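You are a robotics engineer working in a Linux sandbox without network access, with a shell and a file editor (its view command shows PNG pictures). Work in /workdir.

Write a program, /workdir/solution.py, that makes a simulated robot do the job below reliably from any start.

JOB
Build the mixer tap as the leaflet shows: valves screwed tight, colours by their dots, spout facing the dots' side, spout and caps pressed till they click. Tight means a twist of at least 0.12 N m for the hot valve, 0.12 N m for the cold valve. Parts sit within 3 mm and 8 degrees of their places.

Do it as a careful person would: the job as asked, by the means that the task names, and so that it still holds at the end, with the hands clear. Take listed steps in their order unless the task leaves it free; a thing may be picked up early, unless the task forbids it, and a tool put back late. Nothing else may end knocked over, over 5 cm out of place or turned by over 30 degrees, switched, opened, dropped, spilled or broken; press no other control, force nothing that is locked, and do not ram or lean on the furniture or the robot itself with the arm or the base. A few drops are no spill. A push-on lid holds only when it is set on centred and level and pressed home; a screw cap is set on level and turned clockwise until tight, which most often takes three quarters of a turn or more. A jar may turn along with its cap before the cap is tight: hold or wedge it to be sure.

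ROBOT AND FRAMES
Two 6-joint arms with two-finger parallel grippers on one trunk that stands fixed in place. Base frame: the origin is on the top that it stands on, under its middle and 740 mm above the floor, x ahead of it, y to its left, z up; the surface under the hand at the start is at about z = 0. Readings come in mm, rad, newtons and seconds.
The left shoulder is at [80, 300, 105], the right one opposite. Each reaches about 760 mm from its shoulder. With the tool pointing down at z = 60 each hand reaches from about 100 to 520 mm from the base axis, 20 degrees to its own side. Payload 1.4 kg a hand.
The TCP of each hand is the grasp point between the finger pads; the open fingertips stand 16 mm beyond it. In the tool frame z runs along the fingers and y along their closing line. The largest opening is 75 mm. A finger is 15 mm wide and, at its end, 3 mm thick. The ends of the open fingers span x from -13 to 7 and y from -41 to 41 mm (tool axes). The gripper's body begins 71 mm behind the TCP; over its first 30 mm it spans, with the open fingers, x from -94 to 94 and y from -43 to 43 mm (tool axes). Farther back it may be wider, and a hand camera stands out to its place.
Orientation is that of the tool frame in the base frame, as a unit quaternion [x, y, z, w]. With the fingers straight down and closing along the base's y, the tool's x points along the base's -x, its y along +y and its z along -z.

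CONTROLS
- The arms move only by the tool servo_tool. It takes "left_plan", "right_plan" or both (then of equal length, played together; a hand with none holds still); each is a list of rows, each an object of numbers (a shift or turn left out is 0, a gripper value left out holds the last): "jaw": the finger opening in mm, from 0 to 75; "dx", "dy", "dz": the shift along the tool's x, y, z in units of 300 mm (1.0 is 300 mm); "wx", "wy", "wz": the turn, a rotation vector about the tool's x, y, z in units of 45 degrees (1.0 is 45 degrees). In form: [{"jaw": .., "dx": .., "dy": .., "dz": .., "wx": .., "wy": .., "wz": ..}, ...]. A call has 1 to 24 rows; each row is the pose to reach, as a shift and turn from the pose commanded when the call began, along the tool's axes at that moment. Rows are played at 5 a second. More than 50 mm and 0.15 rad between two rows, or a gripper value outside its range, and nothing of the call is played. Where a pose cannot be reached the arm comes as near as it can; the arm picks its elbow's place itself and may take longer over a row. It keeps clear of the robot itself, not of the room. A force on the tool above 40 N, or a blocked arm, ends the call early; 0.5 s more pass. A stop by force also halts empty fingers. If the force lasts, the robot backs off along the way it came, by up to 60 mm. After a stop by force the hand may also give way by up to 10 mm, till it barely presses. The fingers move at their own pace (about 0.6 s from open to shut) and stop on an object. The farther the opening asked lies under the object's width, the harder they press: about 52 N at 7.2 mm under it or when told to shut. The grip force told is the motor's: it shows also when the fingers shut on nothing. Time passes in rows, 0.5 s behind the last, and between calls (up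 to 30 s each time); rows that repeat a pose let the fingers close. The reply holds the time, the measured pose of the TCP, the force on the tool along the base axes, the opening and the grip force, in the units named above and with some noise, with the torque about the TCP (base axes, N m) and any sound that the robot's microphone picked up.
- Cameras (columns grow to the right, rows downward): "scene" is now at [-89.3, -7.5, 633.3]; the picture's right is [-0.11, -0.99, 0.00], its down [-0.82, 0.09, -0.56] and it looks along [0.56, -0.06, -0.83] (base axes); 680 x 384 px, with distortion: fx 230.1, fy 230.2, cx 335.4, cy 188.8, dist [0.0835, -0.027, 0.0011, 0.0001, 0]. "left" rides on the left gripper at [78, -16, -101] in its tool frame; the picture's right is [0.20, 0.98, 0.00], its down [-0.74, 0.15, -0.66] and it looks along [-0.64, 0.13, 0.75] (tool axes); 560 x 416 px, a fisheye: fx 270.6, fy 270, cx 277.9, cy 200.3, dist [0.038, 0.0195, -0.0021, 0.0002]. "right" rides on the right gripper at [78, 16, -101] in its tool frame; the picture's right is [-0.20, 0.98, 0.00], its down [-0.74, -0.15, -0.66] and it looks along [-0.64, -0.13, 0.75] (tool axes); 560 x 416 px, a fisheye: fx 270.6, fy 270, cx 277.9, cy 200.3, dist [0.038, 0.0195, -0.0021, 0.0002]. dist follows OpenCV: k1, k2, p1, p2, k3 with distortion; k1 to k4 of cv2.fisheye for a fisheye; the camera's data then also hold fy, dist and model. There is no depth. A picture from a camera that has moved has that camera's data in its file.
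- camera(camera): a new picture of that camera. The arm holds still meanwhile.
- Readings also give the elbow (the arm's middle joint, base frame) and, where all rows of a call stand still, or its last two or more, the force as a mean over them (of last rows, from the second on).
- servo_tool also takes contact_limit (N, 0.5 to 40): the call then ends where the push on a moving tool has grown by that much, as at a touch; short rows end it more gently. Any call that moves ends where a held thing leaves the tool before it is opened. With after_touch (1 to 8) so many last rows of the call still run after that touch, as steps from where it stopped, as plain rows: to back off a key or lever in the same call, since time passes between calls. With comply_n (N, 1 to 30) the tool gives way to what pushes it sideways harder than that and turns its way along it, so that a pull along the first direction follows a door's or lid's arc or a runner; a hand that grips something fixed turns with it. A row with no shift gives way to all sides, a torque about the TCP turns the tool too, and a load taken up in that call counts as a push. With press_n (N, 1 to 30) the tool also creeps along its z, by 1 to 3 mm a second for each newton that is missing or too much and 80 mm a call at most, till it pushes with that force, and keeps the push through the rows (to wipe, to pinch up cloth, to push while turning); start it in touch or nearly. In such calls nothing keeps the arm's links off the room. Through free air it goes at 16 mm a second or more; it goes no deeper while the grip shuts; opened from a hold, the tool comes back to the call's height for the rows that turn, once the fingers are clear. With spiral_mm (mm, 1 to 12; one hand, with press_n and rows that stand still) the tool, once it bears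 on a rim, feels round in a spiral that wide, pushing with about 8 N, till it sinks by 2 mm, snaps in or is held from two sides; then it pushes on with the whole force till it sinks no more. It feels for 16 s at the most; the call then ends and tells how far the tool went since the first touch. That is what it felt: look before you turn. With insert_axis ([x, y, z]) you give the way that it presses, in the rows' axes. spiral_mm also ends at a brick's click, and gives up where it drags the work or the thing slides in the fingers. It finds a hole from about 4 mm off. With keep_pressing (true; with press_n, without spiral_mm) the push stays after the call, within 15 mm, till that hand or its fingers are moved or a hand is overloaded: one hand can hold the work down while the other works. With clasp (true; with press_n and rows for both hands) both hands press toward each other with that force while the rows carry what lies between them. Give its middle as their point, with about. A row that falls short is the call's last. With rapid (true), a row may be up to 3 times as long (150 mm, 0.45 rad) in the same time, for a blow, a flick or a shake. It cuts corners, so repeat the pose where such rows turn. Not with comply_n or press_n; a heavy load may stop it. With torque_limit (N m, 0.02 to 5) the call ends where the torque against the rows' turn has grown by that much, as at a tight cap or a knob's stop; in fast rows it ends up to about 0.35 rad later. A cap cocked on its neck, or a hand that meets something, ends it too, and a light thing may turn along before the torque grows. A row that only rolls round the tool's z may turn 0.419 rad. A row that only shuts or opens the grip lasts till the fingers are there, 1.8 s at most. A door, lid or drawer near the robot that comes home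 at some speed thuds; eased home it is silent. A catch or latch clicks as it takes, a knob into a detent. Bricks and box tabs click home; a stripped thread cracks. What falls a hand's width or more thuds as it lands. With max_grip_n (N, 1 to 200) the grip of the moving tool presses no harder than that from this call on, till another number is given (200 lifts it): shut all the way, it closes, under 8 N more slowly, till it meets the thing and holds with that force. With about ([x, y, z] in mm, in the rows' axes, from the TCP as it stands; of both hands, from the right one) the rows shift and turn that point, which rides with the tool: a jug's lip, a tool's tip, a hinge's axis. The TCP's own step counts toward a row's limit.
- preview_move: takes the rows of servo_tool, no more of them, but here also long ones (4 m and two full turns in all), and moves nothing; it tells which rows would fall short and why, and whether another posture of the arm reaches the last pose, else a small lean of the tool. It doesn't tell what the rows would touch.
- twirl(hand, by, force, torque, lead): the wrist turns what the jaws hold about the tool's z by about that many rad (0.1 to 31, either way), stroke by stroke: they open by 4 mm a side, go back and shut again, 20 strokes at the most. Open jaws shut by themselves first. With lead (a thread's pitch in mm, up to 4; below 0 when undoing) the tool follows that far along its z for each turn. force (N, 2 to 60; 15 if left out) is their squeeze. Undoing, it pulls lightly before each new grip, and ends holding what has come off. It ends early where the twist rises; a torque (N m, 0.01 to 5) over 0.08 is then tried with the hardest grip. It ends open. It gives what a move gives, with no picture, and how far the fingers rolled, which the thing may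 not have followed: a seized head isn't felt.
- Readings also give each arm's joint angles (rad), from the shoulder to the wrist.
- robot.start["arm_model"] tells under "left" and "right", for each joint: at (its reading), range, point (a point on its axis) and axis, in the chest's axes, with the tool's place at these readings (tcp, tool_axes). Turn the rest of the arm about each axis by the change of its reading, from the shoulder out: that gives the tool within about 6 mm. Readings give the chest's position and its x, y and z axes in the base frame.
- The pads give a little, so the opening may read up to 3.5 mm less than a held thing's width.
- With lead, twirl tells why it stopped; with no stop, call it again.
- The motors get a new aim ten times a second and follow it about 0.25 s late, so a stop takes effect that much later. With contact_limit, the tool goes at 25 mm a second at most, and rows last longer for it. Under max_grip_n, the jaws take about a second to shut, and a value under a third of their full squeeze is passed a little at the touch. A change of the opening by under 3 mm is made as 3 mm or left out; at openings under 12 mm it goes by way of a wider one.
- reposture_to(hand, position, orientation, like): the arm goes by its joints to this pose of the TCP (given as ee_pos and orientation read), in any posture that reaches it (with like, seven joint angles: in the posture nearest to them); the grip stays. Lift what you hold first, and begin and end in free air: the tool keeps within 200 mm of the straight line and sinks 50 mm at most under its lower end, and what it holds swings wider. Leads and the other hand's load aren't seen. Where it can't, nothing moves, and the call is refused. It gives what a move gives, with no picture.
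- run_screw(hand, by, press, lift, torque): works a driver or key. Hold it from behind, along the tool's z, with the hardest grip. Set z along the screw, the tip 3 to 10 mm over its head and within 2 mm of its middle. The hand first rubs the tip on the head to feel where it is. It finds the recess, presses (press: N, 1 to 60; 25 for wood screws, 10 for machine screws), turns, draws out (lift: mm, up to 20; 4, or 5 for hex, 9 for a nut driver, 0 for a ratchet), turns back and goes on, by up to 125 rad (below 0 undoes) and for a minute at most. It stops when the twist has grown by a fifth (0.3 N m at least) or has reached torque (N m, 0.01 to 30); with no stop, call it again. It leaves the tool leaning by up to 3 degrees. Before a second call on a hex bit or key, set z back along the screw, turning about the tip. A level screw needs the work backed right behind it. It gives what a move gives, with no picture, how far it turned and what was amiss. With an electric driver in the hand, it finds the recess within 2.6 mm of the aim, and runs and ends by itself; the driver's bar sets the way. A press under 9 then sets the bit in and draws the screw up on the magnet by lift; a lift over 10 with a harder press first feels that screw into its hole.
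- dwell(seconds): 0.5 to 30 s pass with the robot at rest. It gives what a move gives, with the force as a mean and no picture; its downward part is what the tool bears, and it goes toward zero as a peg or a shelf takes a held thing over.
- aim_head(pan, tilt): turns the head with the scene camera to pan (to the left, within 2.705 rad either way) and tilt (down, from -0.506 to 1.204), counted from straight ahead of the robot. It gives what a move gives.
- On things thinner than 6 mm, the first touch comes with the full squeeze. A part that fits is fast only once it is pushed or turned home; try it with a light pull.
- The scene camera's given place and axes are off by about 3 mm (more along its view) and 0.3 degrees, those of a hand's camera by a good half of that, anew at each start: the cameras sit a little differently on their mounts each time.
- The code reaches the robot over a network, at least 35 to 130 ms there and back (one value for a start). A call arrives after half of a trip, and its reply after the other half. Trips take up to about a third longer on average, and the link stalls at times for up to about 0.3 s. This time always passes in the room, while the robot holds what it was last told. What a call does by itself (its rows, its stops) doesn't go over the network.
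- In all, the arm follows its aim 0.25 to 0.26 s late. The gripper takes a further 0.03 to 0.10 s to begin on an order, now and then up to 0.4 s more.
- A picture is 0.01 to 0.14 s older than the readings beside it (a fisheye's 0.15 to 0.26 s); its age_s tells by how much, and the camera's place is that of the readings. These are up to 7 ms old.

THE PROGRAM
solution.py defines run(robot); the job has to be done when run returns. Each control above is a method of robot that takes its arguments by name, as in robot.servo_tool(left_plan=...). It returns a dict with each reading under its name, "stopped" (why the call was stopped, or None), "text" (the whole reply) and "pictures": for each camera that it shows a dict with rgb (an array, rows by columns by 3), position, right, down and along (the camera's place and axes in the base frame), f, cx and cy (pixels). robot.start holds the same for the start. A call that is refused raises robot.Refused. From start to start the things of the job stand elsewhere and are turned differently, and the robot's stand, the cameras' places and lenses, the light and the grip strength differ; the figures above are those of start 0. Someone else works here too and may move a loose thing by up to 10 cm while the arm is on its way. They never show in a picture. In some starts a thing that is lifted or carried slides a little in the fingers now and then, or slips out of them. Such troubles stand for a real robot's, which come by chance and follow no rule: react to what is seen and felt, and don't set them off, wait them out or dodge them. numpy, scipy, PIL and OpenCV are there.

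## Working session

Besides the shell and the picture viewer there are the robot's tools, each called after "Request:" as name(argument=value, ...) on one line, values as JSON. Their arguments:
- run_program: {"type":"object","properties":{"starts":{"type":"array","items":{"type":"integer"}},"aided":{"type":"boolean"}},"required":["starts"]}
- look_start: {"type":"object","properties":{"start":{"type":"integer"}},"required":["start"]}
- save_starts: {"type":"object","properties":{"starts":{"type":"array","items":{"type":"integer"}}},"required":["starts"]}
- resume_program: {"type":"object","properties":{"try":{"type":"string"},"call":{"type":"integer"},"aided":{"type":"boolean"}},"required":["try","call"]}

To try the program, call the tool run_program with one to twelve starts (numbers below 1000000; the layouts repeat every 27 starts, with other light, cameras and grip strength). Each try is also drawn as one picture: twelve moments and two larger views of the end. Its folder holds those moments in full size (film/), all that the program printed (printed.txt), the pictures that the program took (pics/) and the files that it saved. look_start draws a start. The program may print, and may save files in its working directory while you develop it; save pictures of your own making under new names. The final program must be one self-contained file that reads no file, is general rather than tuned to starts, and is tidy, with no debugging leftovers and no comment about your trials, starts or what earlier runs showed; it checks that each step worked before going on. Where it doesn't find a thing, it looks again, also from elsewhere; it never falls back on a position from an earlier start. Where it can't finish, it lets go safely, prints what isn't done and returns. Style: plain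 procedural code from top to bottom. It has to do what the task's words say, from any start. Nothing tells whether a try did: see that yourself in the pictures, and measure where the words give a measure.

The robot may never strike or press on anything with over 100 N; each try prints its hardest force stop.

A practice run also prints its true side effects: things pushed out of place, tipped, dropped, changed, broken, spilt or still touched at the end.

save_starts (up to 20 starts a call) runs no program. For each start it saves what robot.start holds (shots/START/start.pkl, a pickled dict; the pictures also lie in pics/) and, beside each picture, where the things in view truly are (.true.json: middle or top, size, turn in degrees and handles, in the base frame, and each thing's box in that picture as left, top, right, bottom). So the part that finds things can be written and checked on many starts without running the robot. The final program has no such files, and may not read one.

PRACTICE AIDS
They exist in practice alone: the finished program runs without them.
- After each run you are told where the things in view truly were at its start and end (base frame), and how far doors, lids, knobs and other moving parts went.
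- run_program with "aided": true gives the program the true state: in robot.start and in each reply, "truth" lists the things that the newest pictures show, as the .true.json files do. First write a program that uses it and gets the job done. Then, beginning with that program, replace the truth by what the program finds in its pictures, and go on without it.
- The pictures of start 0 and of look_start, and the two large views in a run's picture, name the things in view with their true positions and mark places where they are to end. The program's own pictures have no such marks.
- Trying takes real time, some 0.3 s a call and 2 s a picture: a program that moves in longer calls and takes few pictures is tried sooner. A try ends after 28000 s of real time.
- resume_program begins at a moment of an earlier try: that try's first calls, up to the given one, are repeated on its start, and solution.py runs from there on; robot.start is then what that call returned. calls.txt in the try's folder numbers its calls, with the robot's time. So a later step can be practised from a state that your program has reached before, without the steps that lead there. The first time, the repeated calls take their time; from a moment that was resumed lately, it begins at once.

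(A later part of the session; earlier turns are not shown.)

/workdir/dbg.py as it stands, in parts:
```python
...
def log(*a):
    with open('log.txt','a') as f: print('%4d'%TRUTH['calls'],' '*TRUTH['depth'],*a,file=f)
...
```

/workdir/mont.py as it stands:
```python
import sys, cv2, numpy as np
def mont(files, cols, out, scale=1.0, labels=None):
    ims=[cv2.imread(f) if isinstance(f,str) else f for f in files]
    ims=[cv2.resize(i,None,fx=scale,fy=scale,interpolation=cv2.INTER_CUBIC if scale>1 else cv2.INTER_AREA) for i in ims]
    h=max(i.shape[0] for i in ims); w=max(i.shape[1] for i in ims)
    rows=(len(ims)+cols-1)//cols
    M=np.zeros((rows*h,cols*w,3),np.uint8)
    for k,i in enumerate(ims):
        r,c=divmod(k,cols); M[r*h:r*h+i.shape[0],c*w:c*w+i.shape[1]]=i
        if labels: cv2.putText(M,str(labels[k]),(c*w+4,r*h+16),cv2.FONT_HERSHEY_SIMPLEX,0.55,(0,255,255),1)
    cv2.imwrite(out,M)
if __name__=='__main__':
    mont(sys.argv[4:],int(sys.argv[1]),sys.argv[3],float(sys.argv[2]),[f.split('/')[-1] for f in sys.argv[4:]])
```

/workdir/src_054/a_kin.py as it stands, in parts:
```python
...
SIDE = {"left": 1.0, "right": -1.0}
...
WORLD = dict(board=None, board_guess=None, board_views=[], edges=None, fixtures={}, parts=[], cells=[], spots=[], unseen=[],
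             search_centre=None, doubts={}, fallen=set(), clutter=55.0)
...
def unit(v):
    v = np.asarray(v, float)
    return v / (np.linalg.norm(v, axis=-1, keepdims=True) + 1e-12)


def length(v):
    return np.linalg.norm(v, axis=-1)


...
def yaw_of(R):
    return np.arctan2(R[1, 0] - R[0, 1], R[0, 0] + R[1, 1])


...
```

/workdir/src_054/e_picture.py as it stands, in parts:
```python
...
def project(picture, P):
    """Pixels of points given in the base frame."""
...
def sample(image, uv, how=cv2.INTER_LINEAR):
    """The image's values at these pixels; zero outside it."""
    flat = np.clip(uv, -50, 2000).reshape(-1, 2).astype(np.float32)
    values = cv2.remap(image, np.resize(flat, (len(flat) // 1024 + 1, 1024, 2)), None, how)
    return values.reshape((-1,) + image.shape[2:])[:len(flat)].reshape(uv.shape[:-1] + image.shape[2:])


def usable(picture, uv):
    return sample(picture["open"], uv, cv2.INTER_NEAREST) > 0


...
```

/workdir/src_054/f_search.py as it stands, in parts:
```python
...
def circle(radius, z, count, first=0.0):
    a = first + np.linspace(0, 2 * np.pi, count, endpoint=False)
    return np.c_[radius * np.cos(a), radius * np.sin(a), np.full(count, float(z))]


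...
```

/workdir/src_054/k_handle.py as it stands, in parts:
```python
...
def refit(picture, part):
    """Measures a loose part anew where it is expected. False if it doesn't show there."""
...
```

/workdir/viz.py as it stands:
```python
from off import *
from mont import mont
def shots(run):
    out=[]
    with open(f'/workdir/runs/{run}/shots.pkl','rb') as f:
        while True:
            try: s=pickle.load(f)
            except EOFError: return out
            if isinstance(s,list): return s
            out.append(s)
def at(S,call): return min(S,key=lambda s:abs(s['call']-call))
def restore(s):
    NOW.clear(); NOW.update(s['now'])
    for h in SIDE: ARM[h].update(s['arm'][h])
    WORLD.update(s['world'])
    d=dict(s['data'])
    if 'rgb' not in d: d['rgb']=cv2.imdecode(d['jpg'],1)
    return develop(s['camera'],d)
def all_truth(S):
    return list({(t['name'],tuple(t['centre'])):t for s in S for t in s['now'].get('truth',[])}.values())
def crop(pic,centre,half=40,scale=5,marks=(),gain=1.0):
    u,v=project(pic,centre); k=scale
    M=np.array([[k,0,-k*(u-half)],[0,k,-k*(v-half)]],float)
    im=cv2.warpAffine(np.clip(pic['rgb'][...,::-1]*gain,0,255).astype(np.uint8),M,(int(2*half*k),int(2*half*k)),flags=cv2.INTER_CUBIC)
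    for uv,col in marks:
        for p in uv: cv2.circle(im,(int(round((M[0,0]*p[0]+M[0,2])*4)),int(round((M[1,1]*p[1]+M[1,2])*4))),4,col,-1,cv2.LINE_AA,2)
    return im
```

Request:
run_program(starts=[57,59,61,63,68,69,71,72,73,74,75,76], aided=true)

```text
start 57: the program ran to its end; ended at 1661 s after 784 calls; force stops 0; side effects: none; picture: runs/054_start57/film.png
truly, at the start (base frame, mm): valve cover middle [266.0, 515.0, 13.0], turned -18.0 degrees; cross handle middle [192.0, 396.0, 9.0], turned -83.0 degrees; valve cover middle [82.0, 38.0, 13.0], turned 178.0 degrees; cross handle middle [324.0, 97.0, 9.0], turned -170.0 degrees; hot valve middle [326.0, 392.0, 11.0], turned -126.0 degrees; index cap middle [14.0, -175.0, 6.0], turned 123.0 degrees; cold valve middle [563.0, 352.0, 11.0], turned -64.0 degrees; index cap middle [588.0, 456.0, 6.0], turned 50.0 degrees; spout middle [189.0, -33.0, 88.0], turned -135.0 degrees; tap leaflet middle [530.0, 37.0, 133.0], turned -145.0 degrees
truly, at the end (base frame, mm): valve cover middle [307.0, 237.0, 75.0], turned -47.0 degrees; cross handle middle [201.0, 131.0, 97.0], turned 139.0 degrees; valve cover middle [201.0, 131.0, 75.0], turned -36.0 degrees; cross handle middle [308.0, 237.0, 97.0], turned 138.0 degrees; index cap middle [308.0, 237.0, 113.0], turned 150.0 degrees; index cap middle [202.0, 131.0, 113.0], turned -102.0 degrees; spout middle [224.0, 214.0, 123.0], turned -135.0 degrees
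The tap is built.

start 59: the program ran to its end; ended at 1448 s after 747 calls; force stops 0; side effects: none; picture: runs/054_start59/film.png
truly, at the start (base frame, mm): valve cover middle [341.0, 299.0, 13.0], turned 10.0 degrees; cross handle middle [475.0, 79.0, 9.0], turned 20.0 degrees; valve cover middle [224.0, 160.0, 13.0], turned 119.0 degrees; cross handle middle [133.0, 69.0, 9.0], turned 62.0 degrees; hot valve middle [596.0, 191.0, 11.0], turned -158.0 degrees; index cap middle [115.0, -181.0, 6.0], turned -25.0 degrees; cold valve middle [683.0, 266.0, 11.0], turned 22.0 degrees; index cap middle [707.0, 403.0, 6.0], turned 100.0 degrees; spout middle [295.0, -69.0, 88.0], turned -135.0 degrees; tap leaflet middle [605.0, -81.0, 133.0], turned -127.0 degrees
truly, at the end (base frame, mm): valve cover middle [414.0, 201.0, 75.0], turned -94.0 degrees; cross handle middle [307.0, 95.0, 97.0], turned -46.0 degrees; valve cover middle [307.0, 95.0, 75.0], turned 104.0 degrees; cross handle middle [414.0, 201.0, 97.0], turned 48.0 degrees; index cap middle [414.0, 202.0, 113.0], turned 65.0 degrees; index cap middle [308.0, 95.0, 113.0], turned -21.0 degrees; spout middle [330.0, 179.0, 123.0], turned -135.0 degrees
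The tap is built.

start 61: the program ran to its end; ended at 1534 s after 804 calls; force stops 0; side effects: none; picture: runs/054_start61/film.png
truly, at the start (base frame, mm): valve cover middle [546.0, 352.0, 13.0], turned 39.0 degrees; cross handle middle [340.0, 347.0, 9.0], turned 10.0 degrees; valve cover middle [164.0, 55.0, 13.0], turned -168.0 degrees; cross handle middle [163.0, -133.0, 9.0], turned -10.0 degrees; hot valve middle [492.0, 102.0, 11.0], turned -169.0 degrees; index cap middle [15.0, -106.0, 6.0], turned 7.0 degrees; cold valve middle [478.0, 380.0, 11.0], turned -156.0 degrees; index cap middle [465.0, 462.0, 6.0], turned -87.0 degrees; spout middle [260.0, -104.0, 88.0], turned -135.0 degrees; tap leaflet middle [591.0, -66.0, 133.0], turned -135.0 degrees
truly, at the end (base frame, mm): valve cover middle [378.0, 166.0, 75.0], turned -1.0 degrees; cross handle middle [272.0, 60.0, 97.0], turned -48.0 degrees; valve cover middle [273.0, 60.0, 75.0], turned -34.0 degrees; cross handle middle [379.0, 166.0, 98.0], turned 43.0 degrees; index cap middle [378.0, 166.0, 113.0], turned 117.0 degrees; index cap middle [272.0, 60.0, 113.0], turned -133.0 degrees; spout middle [295.0, 143.0, 123.0], turned -135.0 degrees
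The tap is built.

start 63: the program ran to its end; ended at 1368 s after 709 calls; force stops 0; side effects: none; picture: runs/054_start63/film.png
truly, at the start (base frame, mm): valve cover middle [353.0, 36.0, 13.0], turned 120.0 degrees; cross handle middle [447.0, 155.0, 9.0], turned 111.0 degrees; valve cover middle [101.0, -59.0, 13.0], turned 171.0 degrees; cross handle middle [-66.0, -81.0, 9.0], turned 57.0 degrees; hot valve middle [502.0, 233.0, 42.0], turned -135.0 degrees; index cap middle [79.0, 2.0, 6.0], turned 50.0 degrees; cold valve middle [630.0, 248.0, 11.0], turned 102.0 degrees; index cap middle [457.0, 413.0, 6.0], turned -154.0 degrees; spout middle [224.0, -69.0, 88.0], turned -135.0 degrees; tap leaflet middle [571.0, -44.0, 133.0], turned -139.0 degrees
truly, at the end (base frame, mm): valve cover middle [343.0, 201.0, 75.0], turned -121.0 degrees; cross handle middle [343.0, 202.0, 97.0], turned 47.0 degrees; valve cover middle [237.0, 95.0, 75.0], turned -134.0 degrees; cross handle middle [237.0, 96.0, 97.0], turned 46.0 degrees; index cap middle [343.0, 202.0, 113.0], turned -26.0 degrees; index cap middle [237.0, 95.0, 113.0], turned 26.0 degrees; spout middle [259.0, 178.0, 123.0], turned -134.0 degrees
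The tap is built.

start 68: the program ran to its end; ended at 1537 s after 776 calls; force stops 0; side effects: none; picture: runs/054_start68/film.png
truly, at the start (base frame, mm): valve cover middle [639.0, 179.0, 13.0], turned 112.0 degrees; cross handle middle [679.0, 336.0, 9.0], turned -77.0 degrees; valve cover middle [179.0, 173.0, 13.0], turned 27.0 degrees; cross handle middle [140.0, -167.0, 9.0], turned -155.0 degrees; hot valve middle [448.0, 125.0, 15.0], turned -59.0 degrees; index cap middle [106.0, -107.0, 6.0], turned -93.0 degrees; cold valve middle [601.0, 127.0, 11.0], turned 146.0 degrees; index cap middle [429.0, 335.0, 6.0], turned -99.0 degrees; spout middle [260.0, -104.0, 88.0], turned -135.0 degrees; tap leaflet middle [589.0, -110.0, 133.0], turned -134.0 degrees
truly, at the end (base frame, mm): valve cover middle [273.0, 60.0, 75.0], turned 86.0 degrees; cross handle middle [272.0, 60.0, 97.0], turned -137.0 degrees; valve cover middle [378.0, 166.0, 75.0], turned 85.0 degrees; cross handle middle [379.0, 166.0, 97.0], turned -44.0 degrees; index cap middle [272.0, 60.0, 113.0], turned -168.0 degrees; spout middle [295.0, 143.0, 123.0], turned -134.0 degrees
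The tap is built.

start 69: the program ran to its end; ended at 1266 s after 705 calls; force stops 0; side effects: none; picture: runs/054_start69/film.png
truly, at the start (base frame, mm): valve cover middle [249.0, 156.0, 13.0], turned 21.0 degrees; cross handle middle [580.0, 496.0, 9.0], turned -52.0 degrees; valve cover middle [379.0, -23.0, 13.0], turned 162.0 degrees; cross handle middle [167.0, 187.0, 9.0], turned -108.0 degrees; hot valve middle [522.0, 127.0, 11.0], turned 98.0 degrees; index cap middle [82.0, -47.0, 6.0], turned -76.0 degrees; cold valve middle [610.0, 202.0, 11.0], turned 36.0 degrees; index cap middle [455.0, 376.0, 6.0], turned 42.0 degrees; spout middle [260.0, -104.0, 88.0], turned -135.0 degrees; tap leaflet middle [525.0, -131.0, 133.0], turned -130.0 degrees
truly, at the end (base frame, mm): valve cover middle [379.0, 166.0, 75.0], turned 93.0 degrees; cross handle middle [379.0, 166.0, 97.0], turned -133.0 degrees; valve cover middle [272.0, 60.0, 75.0], turned -167.0 degrees; cross handle middle [272.0, 60.0, 97.0], turned -136.0 degrees; index cap middle [378.0, 166.0, 113.0], turned -166.0 degrees; index cap middle [272.0, 60.0, 113.0], turned -33.0 degrees; spout middle [295.0, 143.0, 123.0], turned -134.0 degrees
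The tap is built.

start 71: the program ran to its end; ended at 1404 s after 729 calls; force stops 1, the hardest at 40 N; side effects: none; picture: runs/054_start71/film.png
truly, at the start (base frame, mm): valve cover middle [415.0, 304.0, 13.0], turned 0.0 degrees; cross handle middle [265.0, 397.0, 9.0], turned -117.0 degrees; valve cover middle [227.0, 179.0, 13.0], turned -30.0 degrees; cross handle middle [143.0, 5.0, 9.0], turned 5.0 degrees; hot valve middle [469.0, 75.0, 11.0], turned 169.0 degrees; index cap middle [210.0, -188.0, 6.0], turned -11.0 degrees; cold valve middle [605.0, 149.0, 11.0], turned -32.0 degrees; index cap middle [663.0, 164.0, 6.0], turned -148.0 degrees; spout middle [260.0, -104.0, 88.0], turned -135.0 degrees; tap leaflet middle [496.0, -169.0, 133.0], turned -145.0 degrees
truly, at the end (base frame, mm): valve cover middle [272.0, 60.0, 75.0], turned -89.0 degrees; cross handle middle [378.0, 166.0, 97.0], turned 133.0 degrees; valve cover middle [379.0, 167.0, 75.0], turned 45.0 degrees; cross handle middle [272.0, 60.0, 97.0], turned -46.0 degrees; index cap middle [378.0, 166.0, 113.0], turned 34.0 degrees; index cap middle [272.0, 60.0, 113.0], turned -150.0 degrees; spout middle [295.0, 143.0, 123.0], turned -135.0 degrees
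The tap is built.

start 72: the program ran to its end; ended at 1584 s after 842 calls; force stops 0; side effects: none; picture: runs/054_start72/film.png
truly, at the start (base frame, mm): valve cover middle [497.0, 493.0, 13.0], turned 103.0 degrees; cross handle middle [210.0, 215.0, 9.0], turned -178.0 degrees; valve cover middle [330.0, -239.0, 13.0], turned -39.0 degrees; cross handle middle [147.0, 29.0, 9.0], turned -79.0 degrees; hot valve middle [538.0, 79.0, 11.0], turned 63.0 degrees; index cap middle [29.0, -153.0, 6.0], turned -22.0 degrees; cold valve middle [647.0, 213.0, 11.0], turned 102.0 degrees; index cap middle [708.0, 318.0, 6.0], turned 65.0 degrees; spout middle [260.0, -104.0, 88.0], turned -135.0 degrees; tap leaflet middle [596.0, -64.0, 133.0], turned -134.0 degrees
truly, at the end (base frame, mm): valve cover middle [379.0, 166.0, 75.0], turned -30.0 degrees; cross handle middle [272.0, 60.0, 97.0], turned -128.0 degrees; valve cover middle [272.0, 60.0, 75.0], turned -55.0 degrees; cross handle middle [378.0, 166.0, 97.0], turned -46.0 degrees; index cap middle [378.0, 166.0, 113.0], turned 56.0 degrees; index cap middle [272.0, 60.0, 113.0], turned 93.0 degrees; spout middle [295.0, 144.0, 123.0], turned -135.0 degrees
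The tap is built.

start 73: the program ran to its end; ended at 1417 s after 725 calls; force stops 0; side effects: none; picture: runs/054_start73/film.png
truly, at the start (base frame, mm): valve cover middle [240.0, 601.0, 13.0], turned 163.0 degrees; cross handle middle [447.0, 580.0, 9.0], turned 102.0 degrees; valve cover middle [27.0, 119.0, 13.0], turned -149.0 degrees; cross handle middle [213.0, -47.0, 9.0], turned -73.0 degrees; hot valve middle [327.0, 418.0, 11.0], turned 159.0 degrees; index cap middle [374.0, -137.0, 6.0], turned 39.0 degrees; cold valve middle [384.0, 645.0, 11.0], turned 179.0 degrees; index cap middle [287.0, 739.0, 6.0], turned 59.0 degrees; spout middle [357.0, 60.0, 88.0], turned -90.0 degrees; tap leaflet middle [563.0, 303.0, 133.0], turned -87.0 degrees
truly, at the end (base frame, mm): valve cover middle [250.0, 335.0, 75.0], turned 104.0 degrees; cross handle middle [250.0, 185.0, 97.0], turned 88.0 degrees; valve cover middle [250.0, 185.0, 75.0], turned 137.0 degrees; cross handle middle [250.0, 335.0, 97.0], turned 90.0 degrees; index cap middle [250.0, 335.0, 113.0], turned 110.0 degrees; index cap middle [250.0, 185.0, 113.0], turned -105.0 degrees; spout middle [207.0, 260.0, 123.0], turned -90.0 degrees
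The tap is built.

start 74: the program ran to its end; ended at 1263 s after 681 calls; force stops 0; side effects: none; picture: runs/054_start74/film.png
truly, at the start (base frame, mm): valve cover middle [293.0, 299.0, 13.0], turned -89.0 degrees; cross handle middle [473.0, 81.0, 9.0], turned -53.0 degrees; valve cover middle [197.0, -92.0, 13.0], turned 34.0 degrees; cross handle middle [228.0, 170.0, 9.0], turned 17.0 degrees; hot valve middle [658.0, 224.0, 11.0], turned 3.0 degrees; index cap middle [153.0, -6.0, 6.0], turned 172.0 degrees; cold valve middle [412.0, 373.0, 11.0], turned -34.0 degrees; index cap middle [400.0, 543.0, 6.0], turned 36.0 degrees; spout middle [295.0, -69.0, 88.0], turned -135.0 degrees; tap leaflet middle [694.0, 19.0, 133.0], turned -142.0 degrees
truly, at the end (base frame, mm): valve cover middle [414.0, 202.0, 75.0], turned -87.0 degrees; cross handle middle [307.0, 96.0, 97.0], turned -47.0 degrees; valve cover middle [308.0, 96.0, 75.0], turned 158.0 degrees; cross handle middle [414.0, 201.0, 97.0], turned 45.0 degrees; index cap middle [308.0, 95.0, 113.0], turned -26.0 degrees; spout middle [330.0, 179.0, 123.0], turned -135.0 degrees
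The tap is built.

start 75: the program ran to its end; ended at 1520 s after 765 calls; force stops 0; side effects: none; picture: runs/054_start75/film.png
truly, at the start (base frame, mm): valve cover middle [569.0, 309.0, 13.0], turned 151.0 degrees; cross handle middle [235.0, 176.0, 9.0], turned 179.0 degrees; valve cover middle [346.0, -48.0, 13.0], turned 90.0 degrees; cross handle middle [105.0, 156.0, 9.0], turned 91.0 degrees; hot valve middle [498.0, 104.0, 11.0], turned 24.0 degrees; index cap middle [-41.0, -125.0, 6.0], turned 128.0 degrees; cold valve middle [607.0, 135.0, 11.0], turned 136.0 degrees; index cap middle [559.0, 392.0, 6.0], turned 138.0 degrees; spout middle [224.0, -139.0, 88.0], turned -135.0 degrees; tap leaflet middle [497.0, -186.0, 133.0], turned -143.0 degrees
truly, at the end (base frame, mm): valve cover middle [343.0, 131.0, 75.0], turned -180.0 degrees; cross handle middle [343.0, 131.0, 97.0], turned 135.0 degrees; valve cover middle [236.0, 25.0, 75.0], turned 92.0 degrees; cross handle middle [237.0, 25.0, 97.0], turned 42.0 degrees; index cap middle [343.0, 131.0, 113.0], turned 130.0 degrees; index cap middle [237.0, 25.0, 113.0], turned 4.0 degrees; spout middle [260.0, 108.0, 123.0], turned -136.0 degrees
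The tap is built.

start 76: the program ran to its end; ended at 1718 s after 820 calls; force stops 0; side effects: none; picture: runs/054_start76/film.png
truly, at the start (base frame, mm): valve cover middle [639.0, 321.0, 13.0], turned 62.0 degrees; cross handle middle [468.0, 494.0, 9.0], turned -2.0 degrees; valve cover middle [160.0, -34.0, 13.0], turned 105.0 degrees; cross handle middle [354.0, -54.0, 9.0], turned -161.0 degrees; hot valve middle [315.0, 275.0, 11.0], turned 111.0 degrees; index cap middle [69.0, -149.0, 6.0], turned 7.0 degrees; cold valve middle [431.0, 318.0, 11.0], turned 84.0 degrees; index cap middle [611.0, 450.0, 6.0], turned -106.0 degrees; spout middle [260.0, -104.0, 88.0], turned -135.0 degrees; tap leaflet middle [593.0, -114.0, 133.0], turned -131.0 degrees
truly, at the end (base frame, mm): valve cover middle [272.0, 61.0, 75.0], turned 0.0 degrees; cross handle middle [378.0, 166.0, 97.0], turned -45.0 degrees; valve cover middle [378.0, 166.0, 75.0], turned 151.0 degrees; cross handle middle [272.0, 61.0, 98.0], turned -138.0 degrees; index cap middle [272.0, 60.0, 113.0], turned -166.0 degrees; spout middle [295.0, 143.0, 123.0], turned -135.0 degrees
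The tap is built.
```

```bash
cd /workdir; python3 summ.py 054 | cut -c1-900; rm -rf src_054; cp -r src src_054
```

```text
054_start57 o40 calls 784 cpu 186 | 192:va-ho L h? z0.31 | 270:va-co L~ o L w z0.12 | 376:co-ho L z-0.9 | 426:co-co L refit!429 pick_up!429 L z0.34 | 479:ha-ho L w z-0.4/2 | 526:ha-co L w z-0.5/-2 | 576:ca-ho L drag@576 p4 p4 p4 p4 p4 o L w c? snap F19 z-3.1 | 651:sq-ha o z-0.0/6 o z-0.0/3 | 656:ca-co L w snap F0 z-2.7 | 694:sq-ha o z-0.0/-6 o z0.07/-3 | 699:sp-No R w w z1.24/0 true0 t1 snap F16 z-2.0/-0 | 756:sq-ha o z-0.1/-8 o z-0.0/-8 take_again@763 o z-0.0/6 o z0.07/3 | 779:sq-ha o z0.32/3
054_start59 o15 calls 747 cpu 168 | 110:va-ho L~ o3 L h? z0.09 | 218:va-co L~ held@224 pick_up!228 o L~ o L z0.29 | 335:co-ho L z-0.4 | 384:co-co L z-0.6 | 433:ha-ho L w z-0.2/1 | 478:ha-co L w z-0.3/2 | 519:ca-ho L pick_up!521 L w w snap F10 z-0.7 | 572:sq-ha o z-0.0/3 | 575:ca-co L w snap F16 z-1.9 | 622:sq-ha o z-0.0/-0 | 625:sp-No R w miss@667 w z-0.5/1 true0 t0 snap F21 z-1.3/-0 | 712:sq-ha o z0.07/5 o z0.10/8 take_again@719 o z-0.0/-2 | 741:sq-ha o z0.11/3
054_start61 o5 calls 804 cpu 177 | 79:va-ho L h? STOP@92(the held thing left th) feed!92 o L~ STOP@105(the held thing left th) pick_up!106 o L~ o L w z-0.1 | 217:va-co L STOP@231(the held thing left th) feed!231 o L z-0.0 | 315:co-ho L z-1.0 | 360:co-co L z-0.5 | 409:ha-ho L w zNone o z1.27/3 | 457:ha-co L z-0.7/1 | 495:ca-ho L held@510 w snap F19 z-2.9 | 557:sq-ha o z0.03/5 o z-0.1/6 take_again@562 o z0.30/-2 | 577:ca-co L w w snap F0 z-0.9 | 619:sq-ha o z0.13/-3 | 622:sp-No R w miss@660 miss@676 w z1.77/1 true0 t0 snap F20 z-1.5/-1 | 728:sq-ha o z0.08/9 o z0.11/9 take_again@735 o z-0.3/-4 o z-0.0/-5 take_again@758 o z-0.1/5 o z-0.1/5 take_again@775 o z0.03/-1 | 798:sq-ha o z0.25/-2
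054_start63 o3 calls 709 cpu 150 | 69:va-ho L w z-0.1 | 155:va-co L~ o L z0.21 | 257:co-ho L z-0.6 | 300:co-co R STOP@317(the held thing left th) feed!317 o L z-0.1 | 371:ha-ho L held@385 z-0.5/-0 | 422:ha-co R h? w c? z-0.3/-1 | 474:ca-ho L snap F0 z-0.9 | 511:sq-ha o z-0.1/-3 | 513:ca-co L w c? snap F23 z-0.9 | 564:sq-ha o z0.06/-2 | 566:sp-No R w miss@603 miss@621 miss@638 w z1.45/1 true0 t1 snap F22 z-1.3/1 | 680:sq-ha o z0.22/2 | 685:sq-ha o z-0.2/-5 o z0.06/-4 take_again@690 o z0.15/2
054_start68 o10 calls 776 cpu 231 | 93:va-ho L z-0.4 | 176:va-co L pick_up!178 L~ o L STOP@220(the held thing left th) feed!220 o L z0.55 | 303:co-ho L z-0.5 | 352:co-co L z-0.8 | 398:ha-ho L back_out!399 pick_up!399 L back_out!399 back_out!414 w z-0.3/1 | 451:ha-co L refit!453 pick_up!453 o L w miss@500 z-0.7/-3 | 530:ca-ho L w snap F21 z-3.3 | 578:sq-ha o z-0.1/1 | 581:ca-co L w snap F0 z-1.0 | 612:sq-ha o z0.09/-3 | 614:sp-No R refit!619 w miss@656 miss@670 miss@686 w z0.92/-0 true0 t1 snap F19 z-2.4/1 | 741:sq-ha o z-0.0/1 | 746:sq-ha o z0.25/11 o z0.17/13 take_again@752 o z0.07/-2
054_start69 o6 calls 705 cpu 155 | 73:va-ho L miss@104 z-0.2 | 164:va-co L~ STOP@177(the held thing left th) put_down!177 o L~ o L w z0.26 | 286:co-ho L z-0.6 | 329:co-co L z-0.5 | 379:ha-ho L w z-0.1/-4 | 426:ha-co L z-0.8/-2 | 464:ca-ho R w snap F23 z-0.5 | 531:sq-ha o z-0.1/2 | 536:ca-co L w snap F21 z-1.2 | 585:sq-ha o z-0.0/-1 | 588:sp-No R w miss@625 miss@642 miss@659 w z1.83/1 true0 t1 snap F14 z-2.2/1 | 695:sq-ha o z0.26/-1 | 700:sq-ha o z0.26/2
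054_start71 o9 calls 729 cpu 156 | 86:va-ho L~ o L z-0.2 | 193:va-co L~ o R z-0.2 | 294:co-ho L z-0.7 | 342:co-co L z-1.1 | 396:ha-ho L z-0.4/-1 | 434:ha-co R refit!439 pick_up!439 o R w z-0.5/-3 | 492:ca-ho L w w snap F22 z-0.8 | 550:sq-ha o z-0.0/-2 | 552:ca-co L w c? snap F8 z-1.8 | 594:sq-ha o z0.08/-1 | 596:sp-No R refit!601 w w miss@633 w miss@653 w miss@673 w w z1.57/1 true1 t1 snap STOP@716(the force on the tool ) F13 z-2.6/1 | 719:sq-ha o z0.19/1 | 724:sq-ha o z0.03/-3
054_start72 o20 calls 842 cpu 177 | 125:va-ho L~ h? o L z0.37 | 234:va-co L~ o L w miss@295 miss@311 pspiral z0.18 | 380:co-ho L z-0.1 | 431:co-co R z-0.5 | 485:ha-ho L z-0.4/-1 | 527:ha-co L z-0.8/0 | 566:ca-ho L pick_up!569 L drag@569 p4 p4 p4 o L held@601 w miss@632 c? snap F17 z-3.7 | 660:sq-ha o z0.10/-1 | 663:ca-co L w c? w miss@701 snap F21 z-1.7 | 740:sq-ha o z-0.2/12 o z-0.1/12 take_again@744 o z0.22/1 | 761:sp-No R w w z2.64/0 true0 t0 snap F23 z-1.5/-1 | 830:sq-ha o z0.14/9 o z-0.0/3 | 837:sq-ha o z0.14/-0
054_start73 o35 calls 725 cpu 152 | 153:va-ho L~ o L w z0.51 | 260:va-co L miss@287 z-0.2 | 355:co-ho L z-0.6 | 406:co-co R z-0.8 | 456:ha-ho L z-1.0/-1 | 498:ha-co L w z-0.4/-0 | 544:ca-ho L w snap F0 z-1.0 | 580:sq-ha o z0.20/-1 | 582:ca-co L w snap F0 z-1.2 | 624:sq-ha o z-0.1/-0 | 626:sp-No R w w miss@666 nw true0 t1 snap F15 reach@714 z-4.3/2 | 716:sq-ha o z0.35/-0 | 721:sq-ha o z0.03/-3
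054_start74 o12 calls 681 cpu 129 | 91:va-ho L~ o L w miss@150 z0.10 | 216:va-co L w miss@249 z0.26 | 313:co-ho L z-0.4 | 361:co-co L z-0.1 | 413:ha-ho L refit!415 pick_up!415 L w z2.43/-2 | 459:ha-co o L z-0.6/1 | 505:ca-ho L w w snap F10 z-0.6 | 555:sq-ha o z0.18/0 | 557:ca-co L w snap F18 z-3.8 | 611:sq-ha o z0.39/-4 o z-0.1/-1 | 615:sp-No R w w z1.04/-0 true0 t1 snap F13 z-2.1/0 | 671:sq-ha o z-0.0/-0 | 676:sq-ha o z0.27/-3
054_start75 o10 calls 765 cpu 170 | 90:va-ho L~ o R w miss@148 miss@165 pspiral z0.01 | 232:va-co L~ o L w z0.14 | 339:co-ho L z-0.8 | 391:co-co R z-0.7 | 442:ha-ho L z2.17/0 | 483:ha-co R reach@496 held@496 reach@498 reach@501 reach@504 w z-0.4/-1 | 539:ca-ho R w snap F22 z-0.4 | 599:sq-ha o z-0.0/1 | 604:ca-co L w snap F17 z-1.1 | 655:sq-ha o z-0.2/2 | 658:sp-No R refit!663 w w z1.76/-0 true0 t0 snap F20 z-2.6/-2 | 731:sq-ha o z0.32/0 | 736:sq-ha o z-0.0/4 o z-0.0/4 take_again@741 o z0.05/-1
054_start76 o34 calls 820 cpu 166 | 193:va-ho L h? miss@220 z-0.1 | 287:va-co L w z0.01 | 365:co-ho L z-0.3 | 411:co-co L z-1.2 | 458:ha-ho L z-1.5/-0 | 496:ha-co R STOP@513(the held thing left th) feed!513 o R w c? w z-0.1/-1 | 571:ca-ho L w snap F20 z-0.9 | 627:sq-ha o z-0.1/-4 o z0.03/-4 take_again@633 o z0.08/1 | 647:ca-co L w c? w miss@688 snap F18 z-3.0 | 723:sq-ha o z-0.0/2 | 725:sp-No R w w z1.45/1 true0 t0 snap F20 z-1.2/-0 | 787:sq-ha o z-0.1/-0 | 792:sq-ha o z0.40/4 o z0.03/6 take_again@797 o z0.13/-2
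```

```bash
cd /workdir; cat > h5.py <<'E'
# handle yaw: measured against true, in square_up looks
from viz import *
import re
errs=[]
for run in sorted(glob.glob('runs/'+sys.argv[1]+'*')):
    L=open(run+'/log.txt').read().split('\n'); S=shots(run[5:]); line=run[5:]
    for l in L:
        if 'off_seat pic' in l and 'handle' in l and '0.60' in l and 'None' not in l.split('->')[1]:
            c=int(l[:4]); s=at(S,c); pic=restore(s); P=np.array([float(v) for v in re.search(r'handle \[([^\]]*)\]',l)[1].split()])
            t=min([t for t in s['now']['truth'] if t['name']=='cross handle'],key=lambda t:length(np.array(t['centre'])-P))
            v=[float(x) for x in l.split('->')[1].strip(' []').split(',')]
            side='h' if ((P-WORLD['board'][0])@WORLD['board'][1])[0]<0 else 'c'
            ty=(t['yaw']-57.3*yaw_of(WORLD['board'][1])+45)%90-45; way=pic['eye']-P
            line+=' %d%s %.0f/%.0f(t%d)'%(c,side,57.3*v[1],ty,t['tilt']); errs.append((57.3*v[1]-ty,length(way),57.3*np.arcsin(unit(way)[2]),v[2]))
    print(line)
E=np.array(errs); print(E[:,0].mean(),E[:,0].std(),np.abs(E[:,0]).max()); print(E[np.abs(E[:,0])>2.5])
E
python3 h5.py 054
```

```text
054_start57 653h 6/3(t1) 656h 3/3(t1) 697c -6/-4(t1) 699c -3/-4(t1) 761c -8/-4(t1) 763c -8/-4(t1) 777c 6/4(t1) 779c 3/4(t1) 782h 3/3(t1)
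054_start59 575h 3/3(t0) 625c -0/-1(t1) 717c 5/6(t1) 719c 8/6(t1) 741c -2/-1(t1) 745h 3/3(t0)
054_start61 559h 5/3(t1) 562h 6/3(t1) 577h -2/-2(t0) 622c -3/-3(t1) 733c 9/8(t1) 735c 9/8(t1) 756c -4/-2(t1) 758c -5/-2(t1) 773c 5/3(t1) 775c 5/3(t1) 798c -1/-3(t1) 802h -2/-2(t0)
054_start63 513h -3/2(t1) 566c -2/-3(t1) 685h 2/2(t1) 688c -5/-3(t1) 690c -4/-3(t1) 707c 2/1(t1)
054_start68 581h 1/1(t1) 614c -3/-1(t1) 746h 1/1(t1) 750c 11/11(t1) 752c 13/11(t1) 774c -2/-2(t1)
054_start69 536h 2/2(t1) 588c -1/-1(t1) 700c -1/-1(t1) 703h 2/2(t1)
054_start71 552h -2/-2(t1) 596c -1/-1(t0) 724c 1/-1(t0) 727h -3/-2(t1)
054_start72 663h -1/-1(t0) 742c 12/12(t1) 744c 12/12(t1) 761c 1/-0(t1) 835c 9/7(t1) 837c 3/7(t1) 840h -0/-1(t0)
054_start73 582h -1/-0(t1) 626c -0/-2(t1) 721h -0/-0(t1) 723c -3/-2(t1)
054_start74 505c 1/-2(t1) 557h 0/-0(t1) 613c -4/-2(t1) 615c -1/-2(t1) 676h -0/-0(t1) 679c -3/-2(t1)
054_start75 604h 1/-0(t1) 658c 2/2(t1) 736h 0/-0(t1) 739c 4/2(t1) 741c 4/2(t1) 763c -1/-3(t1)
054_start76 629h -4/-4(t1) 633h -4/-4(t1) 647h 1/-0(t1) 725c 2/2(t180) 792h -0/-0(t1) 795c 4/5(t180) 797c 6/5(t180) 818c -2/-3(t180)
0.1972683352049961 1.5177773693792165 4.564926643642146
[[  2.93 178.98  76.55   0.3 ]
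 [ -3.54 178.54  75.42   0.3 ]
 [ -3.77 174.35  71.02   0.3 ]
 [  2.87 168.67  69.18   0.3 ]
 [ -2.51 198.01  78.49   0.3 ]
 [ -4.56 160.76  69.27   0.3 ]
 [ -3.8  193.04  85.7    0.3 ]
 [  3.   163.25  52.75   0.3 ]
 [  2.5  194.92  84.76   0.3 ]]
```

```bash
cd /workdir; python3 - <<'E'
from viz import *
S=shots('054_start76'); ims=[]
for s in S:
    if s['camera'] in SIDE and 440<s['call']<535 and not any(s['arm'][h]['held'] for h in SIDE):
        pic=restore(s)
        for t in s['now']['truth']:
            if t['name']=='cross handle' and t['centre'][2]<20:
                c=np.array(t['centre']); d=length(c-pic['eye'])
                if d<260 and usable(pic,project(pic,c)):
                    half=270*42/d; im=crop(pic,c,half,150/half,gain=1.2)[:299,:299]; cv2.putText(im,'%d t%d'%(s['call'],t['tilt']),(4,16),0,0.6,(0,255,255),1); ims.append(im); print(s['call'],t)
ims=ims[:8]; n=4; ims+= [0*ims[0]]*(-len(ims)%n)
cv2.imwrite('v/a.png',np.vstack([np.hstack(ims[i:i+n]) for i in range(0,len(ims),n)]))
E
```

```text
461 {'name': 'cross handle', 'centre': [468.0, 494.0, 9.0], 'size': [58.0, 58.0, 17.0], 'yaw': -2.0, 'tilt': 0, 'foot_top_z': [0.0, 17.0]}
501 {'name': 'cross handle', 'centre': [354.0, -54.0, 9.0], 'size': [58.0, 58.0, 17.0], 'yaw': -161.0, 'tilt': 0, 'foot_top_z': [0.0, 17.0]}
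524 {'name': 'cross handle', 'centre': [403.0, -2.0, 9.0], 'size': [58.0, 58.0, 17.0], 'yaw': -94.0, 'tilt': 180, 'foot_top_z': [0.0, 17.0]}
```

View /workdir/v/a.png

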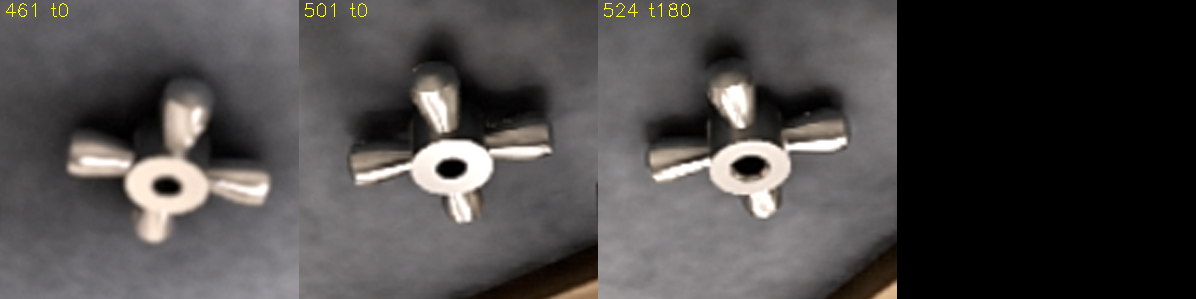

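```bash
cd /workdir; cat > h6.py <<'E'
# radial brightness profile of loose handles
from viz import *
R=np.arange(2,10.1,0.5); print(' '*34,' '.join('%4.1f'%r for r in R))
for run in sys.argv[1:]:
  for s in shots(run):
    if s['camera'] in SIDE and s['call']>200 and not any(s['arm'][h]['held'] for h in SIDE):
        pic=None
        for p in s['world']['parts']:
            if p['kind']=='handle' and p['pose'] and not p['seated']:
                pic=pic or restore(s); c=p['pose'][0]; d=length(c-pic['eye'])
                if d<230 and usable(pic,project(pic,c+circle(12,17,8))).all():
                    t=min([t for t in s['now']['truth'] if t['name']=='cross handle'],key=lambda t:length(np.array(t['centre'])-c))
                    q=dict(p)
                    if not refit(pic,q): continue
                    pose=q['pose']; V=[sample(pic['image'],project(pic,pose[0]+circle(r,17,24)@pose[1].T)).mean(1) for r in R]
                    f=np.median(V[-5]); print('%s %3d t%3d d%3d el%2d f%.1f'%(run[4:],s['call'],t['tilt'],d,57.3*np.arcsin(unit(pic['eye']-c)[2]),f),' '.join('%4.2f'%(np.abs(v/f-1).mean()) for v in V))
E
python3 h6.py 054_start76 054_start75 054_start74 054_start73 054_start72 054_start71
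```

```text
                                    2.0  2.5  3.0  3.5  4.0  4.5  5.0  5.5  6.0  6.5  7.0  7.5  8.0  8.5  9.0  9.5 10.0
start76 461 t  0 d184 el46 f2.0 0.91 0.85 0.74 0.60 0.45 0.29 0.17 0.08 0.03 0.02 0.01 0.01 0.01 0.01 0.02 0.03 0.06
start76 501 t  0 d185 el45 f1.9 0.98 0.94 0.87 0.72 0.53 0.31 0.13 0.05 0.03 0.04 0.04 0.05 0.05 0.05 0.05 0.06 0.06
start76 524 t180 d186 el44 f1.7 0.97 0.94 0.89 0.81 0.70 0.56 0.40 0.24 0.10 0.04 0.03 0.02 0.02 0.02 0.02 0.01 0.06
start75 447 t  0 d181 el45 f1.6 0.97 0.94 0.87 0.72 0.51 0.28 0.11 0.03 0.01 0.00 0.00 0.00 0.00 0.00 0.00 0.01 0.04
start75 488 t  0 d175 el28 f1.6 0.82 0.74 0.64 0.51 0.37 0.22 0.12 0.06 0.03 0.01 0.01 0.00 0.00 0.01 0.02 0.04 0.08
start74 413 t  0 d207 el60 f1.5 0.72 0.71 0.70 0.62 0.45 0.21 0.06 0.01 0.00 0.00 0.00 0.00 0.00 0.00 0.00 0.00 0.02
start74 418 t  0 d181 el44 f1.6 0.97 0.94 0.88 0.76 0.55 0.31 0.13 0.03 0.01 0.01 0.01 0.01 0.01 0.01 0.01 0.02 0.04
start74 463 t  0 d187 el54 f1.8 0.97 0.96 0.91 0.79 0.58 0.33 0.12 0.03 0.02 0.02 0.02 0.02 0.02 0.02 0.02 0.02 0.02
start73 461 t  0 d187 el53 f1.8 0.97 0.96 0.91 0.79 0.59 0.35 0.15 0.07 0.05 0.06 0.06 0.06 0.06 0.07 0.07 0.07 0.06
start73 500 t  0 d185 el45 f2.0 0.98 0.95 0.88 0.75 0.55 0.34 0.15 0.05 0.01 0.01 0.01 0.01 0.01 0.01 0.01 0.02 0.04
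start72 490 t  0 d184 el45 f1.8 0.97 0.96 0.90 0.79 0.60 0.37 0.18 0.06 0.01 0.02 0.02 0.02 0.02 0.02 0.02 0.03 0.03
start72 529 t  0 d187 el46 f1.7 0.98 0.95 0.88 0.74 0.54 0.33 0.15 0.04 0.01 0.01 0.01 0.00 0.00 0.01 0.01 0.01 0.05
start71 399 t  0 d181 el45 f1.7 0.93 0.86 0.74 0.59 0.42 0.26 0.14 0.07 0.04 0.03 0.03 0.03 0.04 0.04 0.04 0.04 0.05
start71 439 t  0 d184 el46 f1.5 0.96 0.91 0.82 0.67 0.48 0.30 0.15 0.06 0.03 0.02 0.02 0.02 0.02 0.02 0.02 0.03 0.05
start71 444 t  0 d193 el72 f0.5 0.88 0.88 0.85 0.74 0.55 0.31 0.16 0.15 0.16 0.18 0.19 0.20 0.21 0.23 0.25 0.28 0.32
start71 449 t  0 d183 el45 f1.5 0.96 0.90 0.80 0.65 0.46 0.28 0.14 0.06 0.03 0.02 0.02 0.02 0.02 0.02 0.02 0.03 0.08
```

```bash
cd /workdir; cat dbg.py | cut -c1-220; cat dbg_end.py | cut -c1-200; sed -n 175,200p src/b_space.py
```

```text
import pickle,time,traceback,os
np.set_printoptions(precision=1,suppress=True,linewidth=170)
KINDS={'valve cover':'cover','cross handle':'handle','hot valve':'valve','cold valve':'valve','index cap':'cap','spout':'spout'}
SHOTS=[]; TRUTH={'calls':0,'depth':0,'tag':[]}
def log(*a):
    with open('log.txt','a') as f: print('%4d'%TRUTH['calls'],' '*TRUTH['depth'],*a,file=f)
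def state():
    return dict(now={k:v for k,v in NOW.items() if k not in('robot','pictures','heard','arm_model')},call=TRUTH['calls'],
        arm={h:dict(ARM[h],held=ARM[h]['held'] and dict(ARM[h]['held']),barred=list(ARM[h]['barred'])) for h in SIDE},world=dict(WORLD,fixtures=dict(WORLD['fixtures']),parts=[dict(p) for p in WORLD['parts']],board_views=
_photograph=photograph
def photograph(camera):
    p=_photograph(camera); d=dict(NOW['pictures'][camera]); d['jpg']=cv2.imencode('.png',d.pop('rgb'))[1]
    with open('shots.pkl','ab') as f: pickle.dump(dict(state(),camera=camera,data=d,tag='/'.join(TRUTH['tag'])),f)
    return p
_call=call
def call(name,**k):
    TRUTH['calls']+=1; r=_call(name,**k); t=r['text']
    if r['stopped'] or 'out of reach' in t: log('STOP',r['stopped'],[l[:200] for l in t.split('\n') if 'out of reach' in l] or (t[:200] if r['stopped']=='refused' else ''))
    if 'press_n' in k: log('PRESS',('spiral' if 'spiral_mm' in k else k['press_n']),where([h for h in SIDE if h+'_plan' in k][0]),[l[:200] for l in t.split('\n') if not l.startswith(('left','right','chest','head','t:','t
    for l in t.split('\n'):
        if any(w in l.lower() for w in('sound','click','thud','crack','heard')): log('SOUND',l[:200])
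    return r
def brief(v):
        if 'blur' in v: return '[%.2f, %.3f, %.1f]'%(v['high'],v['yaw'],np.degrees(v['blur']))
        if 'share' in v and 'merit' in v: return 'fit %.2f/%d'%(v['share'],v['support'])
        if 'way' in v: return 'plan %s drag s%.1f g%.1f tool %s lean %d y_z %.2f shift %s'%(v['hand'],v['score'],v['gain'],v['tool'][0],np.degrees(np.arccos(-v['tool'][1][2,2])),v['tool'][1][2,1],v['way'][-1])
        if 'tool' in v: return 'plan %s w%d j%d s%.1f tool %s lean %d%s'%(v['hand'],v['width'],v['jaw'],v['score'],v['tool'][0],np.degrees(np.arccos(-v['tool'][1][2,2])),' spot %s'%v['spot'][0] if 'spot' in v else '')
        if 'kind' in v: return '%s %s %s'%(v['side'] or '',v['kind'],brief(v['pose']))
        return 'pic' if 'camera' in v else 'dict'
    if isinstance(v,tuple) and len(v)==2 and isinstance(v[1],np.ndarray) and v[1].shape==(3,3): return '%s t%.0f'%(v[0],np.degrees(tilt_of(v[1])))
    if isinstance(v,(list,tuple)): return '['+', '.join(brief(x) for x in v[:6])+']'
    return '%.2f'%v if isinstance(v,float) else str(v)
def traced(name,enter=False,extra=None):
    fn=globals()[name]
    def w(*a,**k):
        s=' '.join(brief(x) for x in a)
        if enter: log(name,s)
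        TRUTH['depth']+=1; TRUTH['tag'].append(name)
        try: r=fn(*a,**k)
        finally: TRUTH['depth']-=1; TRUTH['tag'].pop()
        log(name if enter else name+' '+s,'->',brief(r),extra(*a) if extra else ''); return r
    globals()[name]=w
_set_jaw=set_jaw
def set_jaw(hand,jaw,force=200):
    w=_set_jaw(hand,jaw,force)
    if jaw==0 and 'screw_down' not in TRUTH['tag']: log('grip %.1f'%w,where(hand))
    return w
def true_of(kind): return [(t['centre'],t['yaw'],t['tilt']) for t in NOW.get('truth',[]) if KINDS.get(t['name'])==kind]
def held_note(pic):
    h=ARM[pic['camera']]['held']; d=chain(inverse(h['gripped']),h['in_hand']); G=h['gripped'][1]
    return 'shift %s turn %s'%(h['in_hand'][0]+h['in_hand'][1][:,2]*10-h['gripped'][0]-G[:,2]*10,np.degrees(G@turn_vector(d[1])))
def where(hand,*a):
    return 'at %s F %s w %.1f'%(tool_pose(hand)[0],np.array(NOW[hand+'_ft_force']),opening(hand))
for n in('mount','square_up','take_again','turn_by','back_out','press_again','drag','pick_up','put_down','put_in_place','screw_down','inspect','feed'): traced(n,True)
for n in('survey_station','survey_parts','plan_for','refit','off_seat','stroke_plan','look_at'): traced(n)
traced('calibrate',extra=lambda h:(ARM[h]['calibrated'],np.degrees(ARM[h]['fix'][:6])))
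def tnote(h):
    k=ARM[h]['held'] and ARM[h]['held']['kind']; b=WORLD['board']
    return ['%s y%d t%d'%(chain(inverse(b),(np.array(c),np.eye(3)))[0],(y-np.degrees(yaw_of(b[1]))+180)%360-180,t) for c,y,t in true_of(k or 'spout') if length((np.array(c)-tool_pose(h)[0])*FLAT)<70]
_watch=watch
def watch(h,p,m):
    r=_watch(h,p,m); log('watch ->',r,'eye %s'%chain(inverse(WORLD['board']),true_camera(OTHER[h],joints(OTHER[h])))[0].round()); return r
_observe=observe
def observe(h,camera,board,cov):
    r=_observe(h,camera,board,cov); l=chain(inverse(board),held_pose(h))
    log('observe','own' if h==camera else 'oth','->','None' if r is None else 'sd %.1f'%least_sure(r)[0],TRUTH['b'],'foot',l[0],'t%.1f y%.1f'%(np.degrees(tilt_of(l[1])),np.degrees(yaw_of(l[1]))),*tnote(h)); return r
_measure_held=measure_held
def measure_held(h,pic,*a):
    g=ARM[h]['held']['in_hand']; r=_measure_held(h,pic,*a); n=ARM[h]['held']['in_hand']
    if 'feed' not in TRUTH['tag']: log('measure_held ->',r is not None,'shift',n[0]-g[0],'turn',np.degrees(turn_vector(n[1]@g[1].T)))
    return r
traced('lower',extra=where); traced('press_home',True,extra=where); traced('face_front',True,extra=lambda h,p:tnote(h))
_board_in=board_in
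def board_in(pic):
    r=_board_in(pic); TRUTH['b']='b?' if r[0] is WORLD['board'] else 'b%.1f'%least_sure(carried(r[1],61*UP))[0]; return r
_send=send
def send(hand,*a,**k):
    r=_send(hand,*a,**k)
    if TRUTH['tag'][-1:]==['press_home'] and not NOW['clicked']: log('push',where(hand),'turn',np.degrees(turn_vector(read_pose(hand)[1]@ARM[hand]['aim'][1].T)) if ARM[hand]['aim'] else '')
    return r
_mount=mount
def mount(*a):
    with open('state_%s_%s.pkl'%(a[0],a[1] if len(a)<3 else 'loose'),'wb') as f: pickle.dump((ARM,WORLD,TRUTH['calls']),f)
    log('parts',[brief(p) for p in loose_parts()]); return _mount(*a)
def resume(robot,path,step):
    A,W,c=pickle.load(open('/workdir/runs/%s/state_%s_%s.pkl'%(path,*step),'rb')); NOW.update(robot.start,robot=robot); ARM.update(A); WORLD.update(W); TRUTH['calls']=c
    if 'left_ee_pos' not in NOW: call('dwell',seconds=.5)
    return STEPS[STEPS.index(step):]
def resume_at(robot,path,call_no):
    with open('/workdir/runs/%s/shots.pkl'%path,'rb') as f:
        while True:
            s=pickle.load(f)
            if s['call']>=call_no: break
    assert s['call']==call_no,s['call']
    NOW.update(robot.start,robot=robot); ARM.update(s['arm']); WORLD.update(s['world']); TRUTH['calls']=call_no
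    for h in SIDE:
        if ARM[h]['held']: ARM[h]['held']=[p for p in WORLD['parts'] if p['pose'] is None][0]
    if 'left_ee_pos' not in NOW: call('dwell',seconds=.5)
_nudge=nudge
def nudge(hand,shift,*a,**k):
    if TRUTH['tag'][-1:]==['feed']: log('nudge_up')
    return _nudge(hand,shift,*a,**k)
_run=run
def run(robot):
    try: _run(robot)
    except Exception: log(traceback.format_exc()); print(traceback.format_exc()[-600:])
    log('cpu',time.process_time())
                   (length(tool[:, few, None] - arm[:, None, :8]) - radii[few, None] - ARM_RADII[:8]).min((1, 2))], 0)


def clearance(hand, q, jaw, solids, load=None, slack=0.01, on_table=False):
    """The tool's height over the table, and the arm's least gap to all else. slack widens the tool far from the TCP.

    The robot guards its body by the motors' readings, and can't steer the wrist across the arm's upright axis."""
    q, bare = np.atleast_2d(q), tool_balls(hand, jaw)
    balls = bare if load is None else np.vstack([bare, load])
    (p, R), arm = arm_balls(hand, q)
    tool, radii = p[:, None] + balls[:, :3] @ R.transpose(0, 2, 1), balls[:, 3] + slack * length(balls[:, :3])
    height = (tool[..., 2] - radii + 4 * on_table * (np.arange(len(balls)) < 2 * len(FINGER))).min(1)
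    gap = body_gap(hand, tool, radii, arm)
    near = gap < 70
    if near.any():
        (p, R), links = arm_balls(hand, q[near], np.zeros(15))
        gap[near] = np.minimum(gap[near], body_gap(hand, p[:, None] + bare[:, :3] @ R.transpose(0, 2, 1), bare[:, 3], links) - 7)
    out = ((forward(hand, q)[1][3] - arm_foot(hand)) * rot(2, -SIDE[hand] * q[:, 0])[..., 0]).sum(1)
    gaps = [gap, out - 30, (arm[..., 2] - ARM_RADII).min(1), least_gap(tool, radii, solids), least_gap(arm, ARM_RADII, solids)]
    return np.c_[height, np.min(gaps, 0)]


# ------------------------------------------------------------------ paths through free air

LEVERS = np.array([600, 550, 450, 260, 200, 130.0])
RANDOM = np.random.default_rng(1)
```

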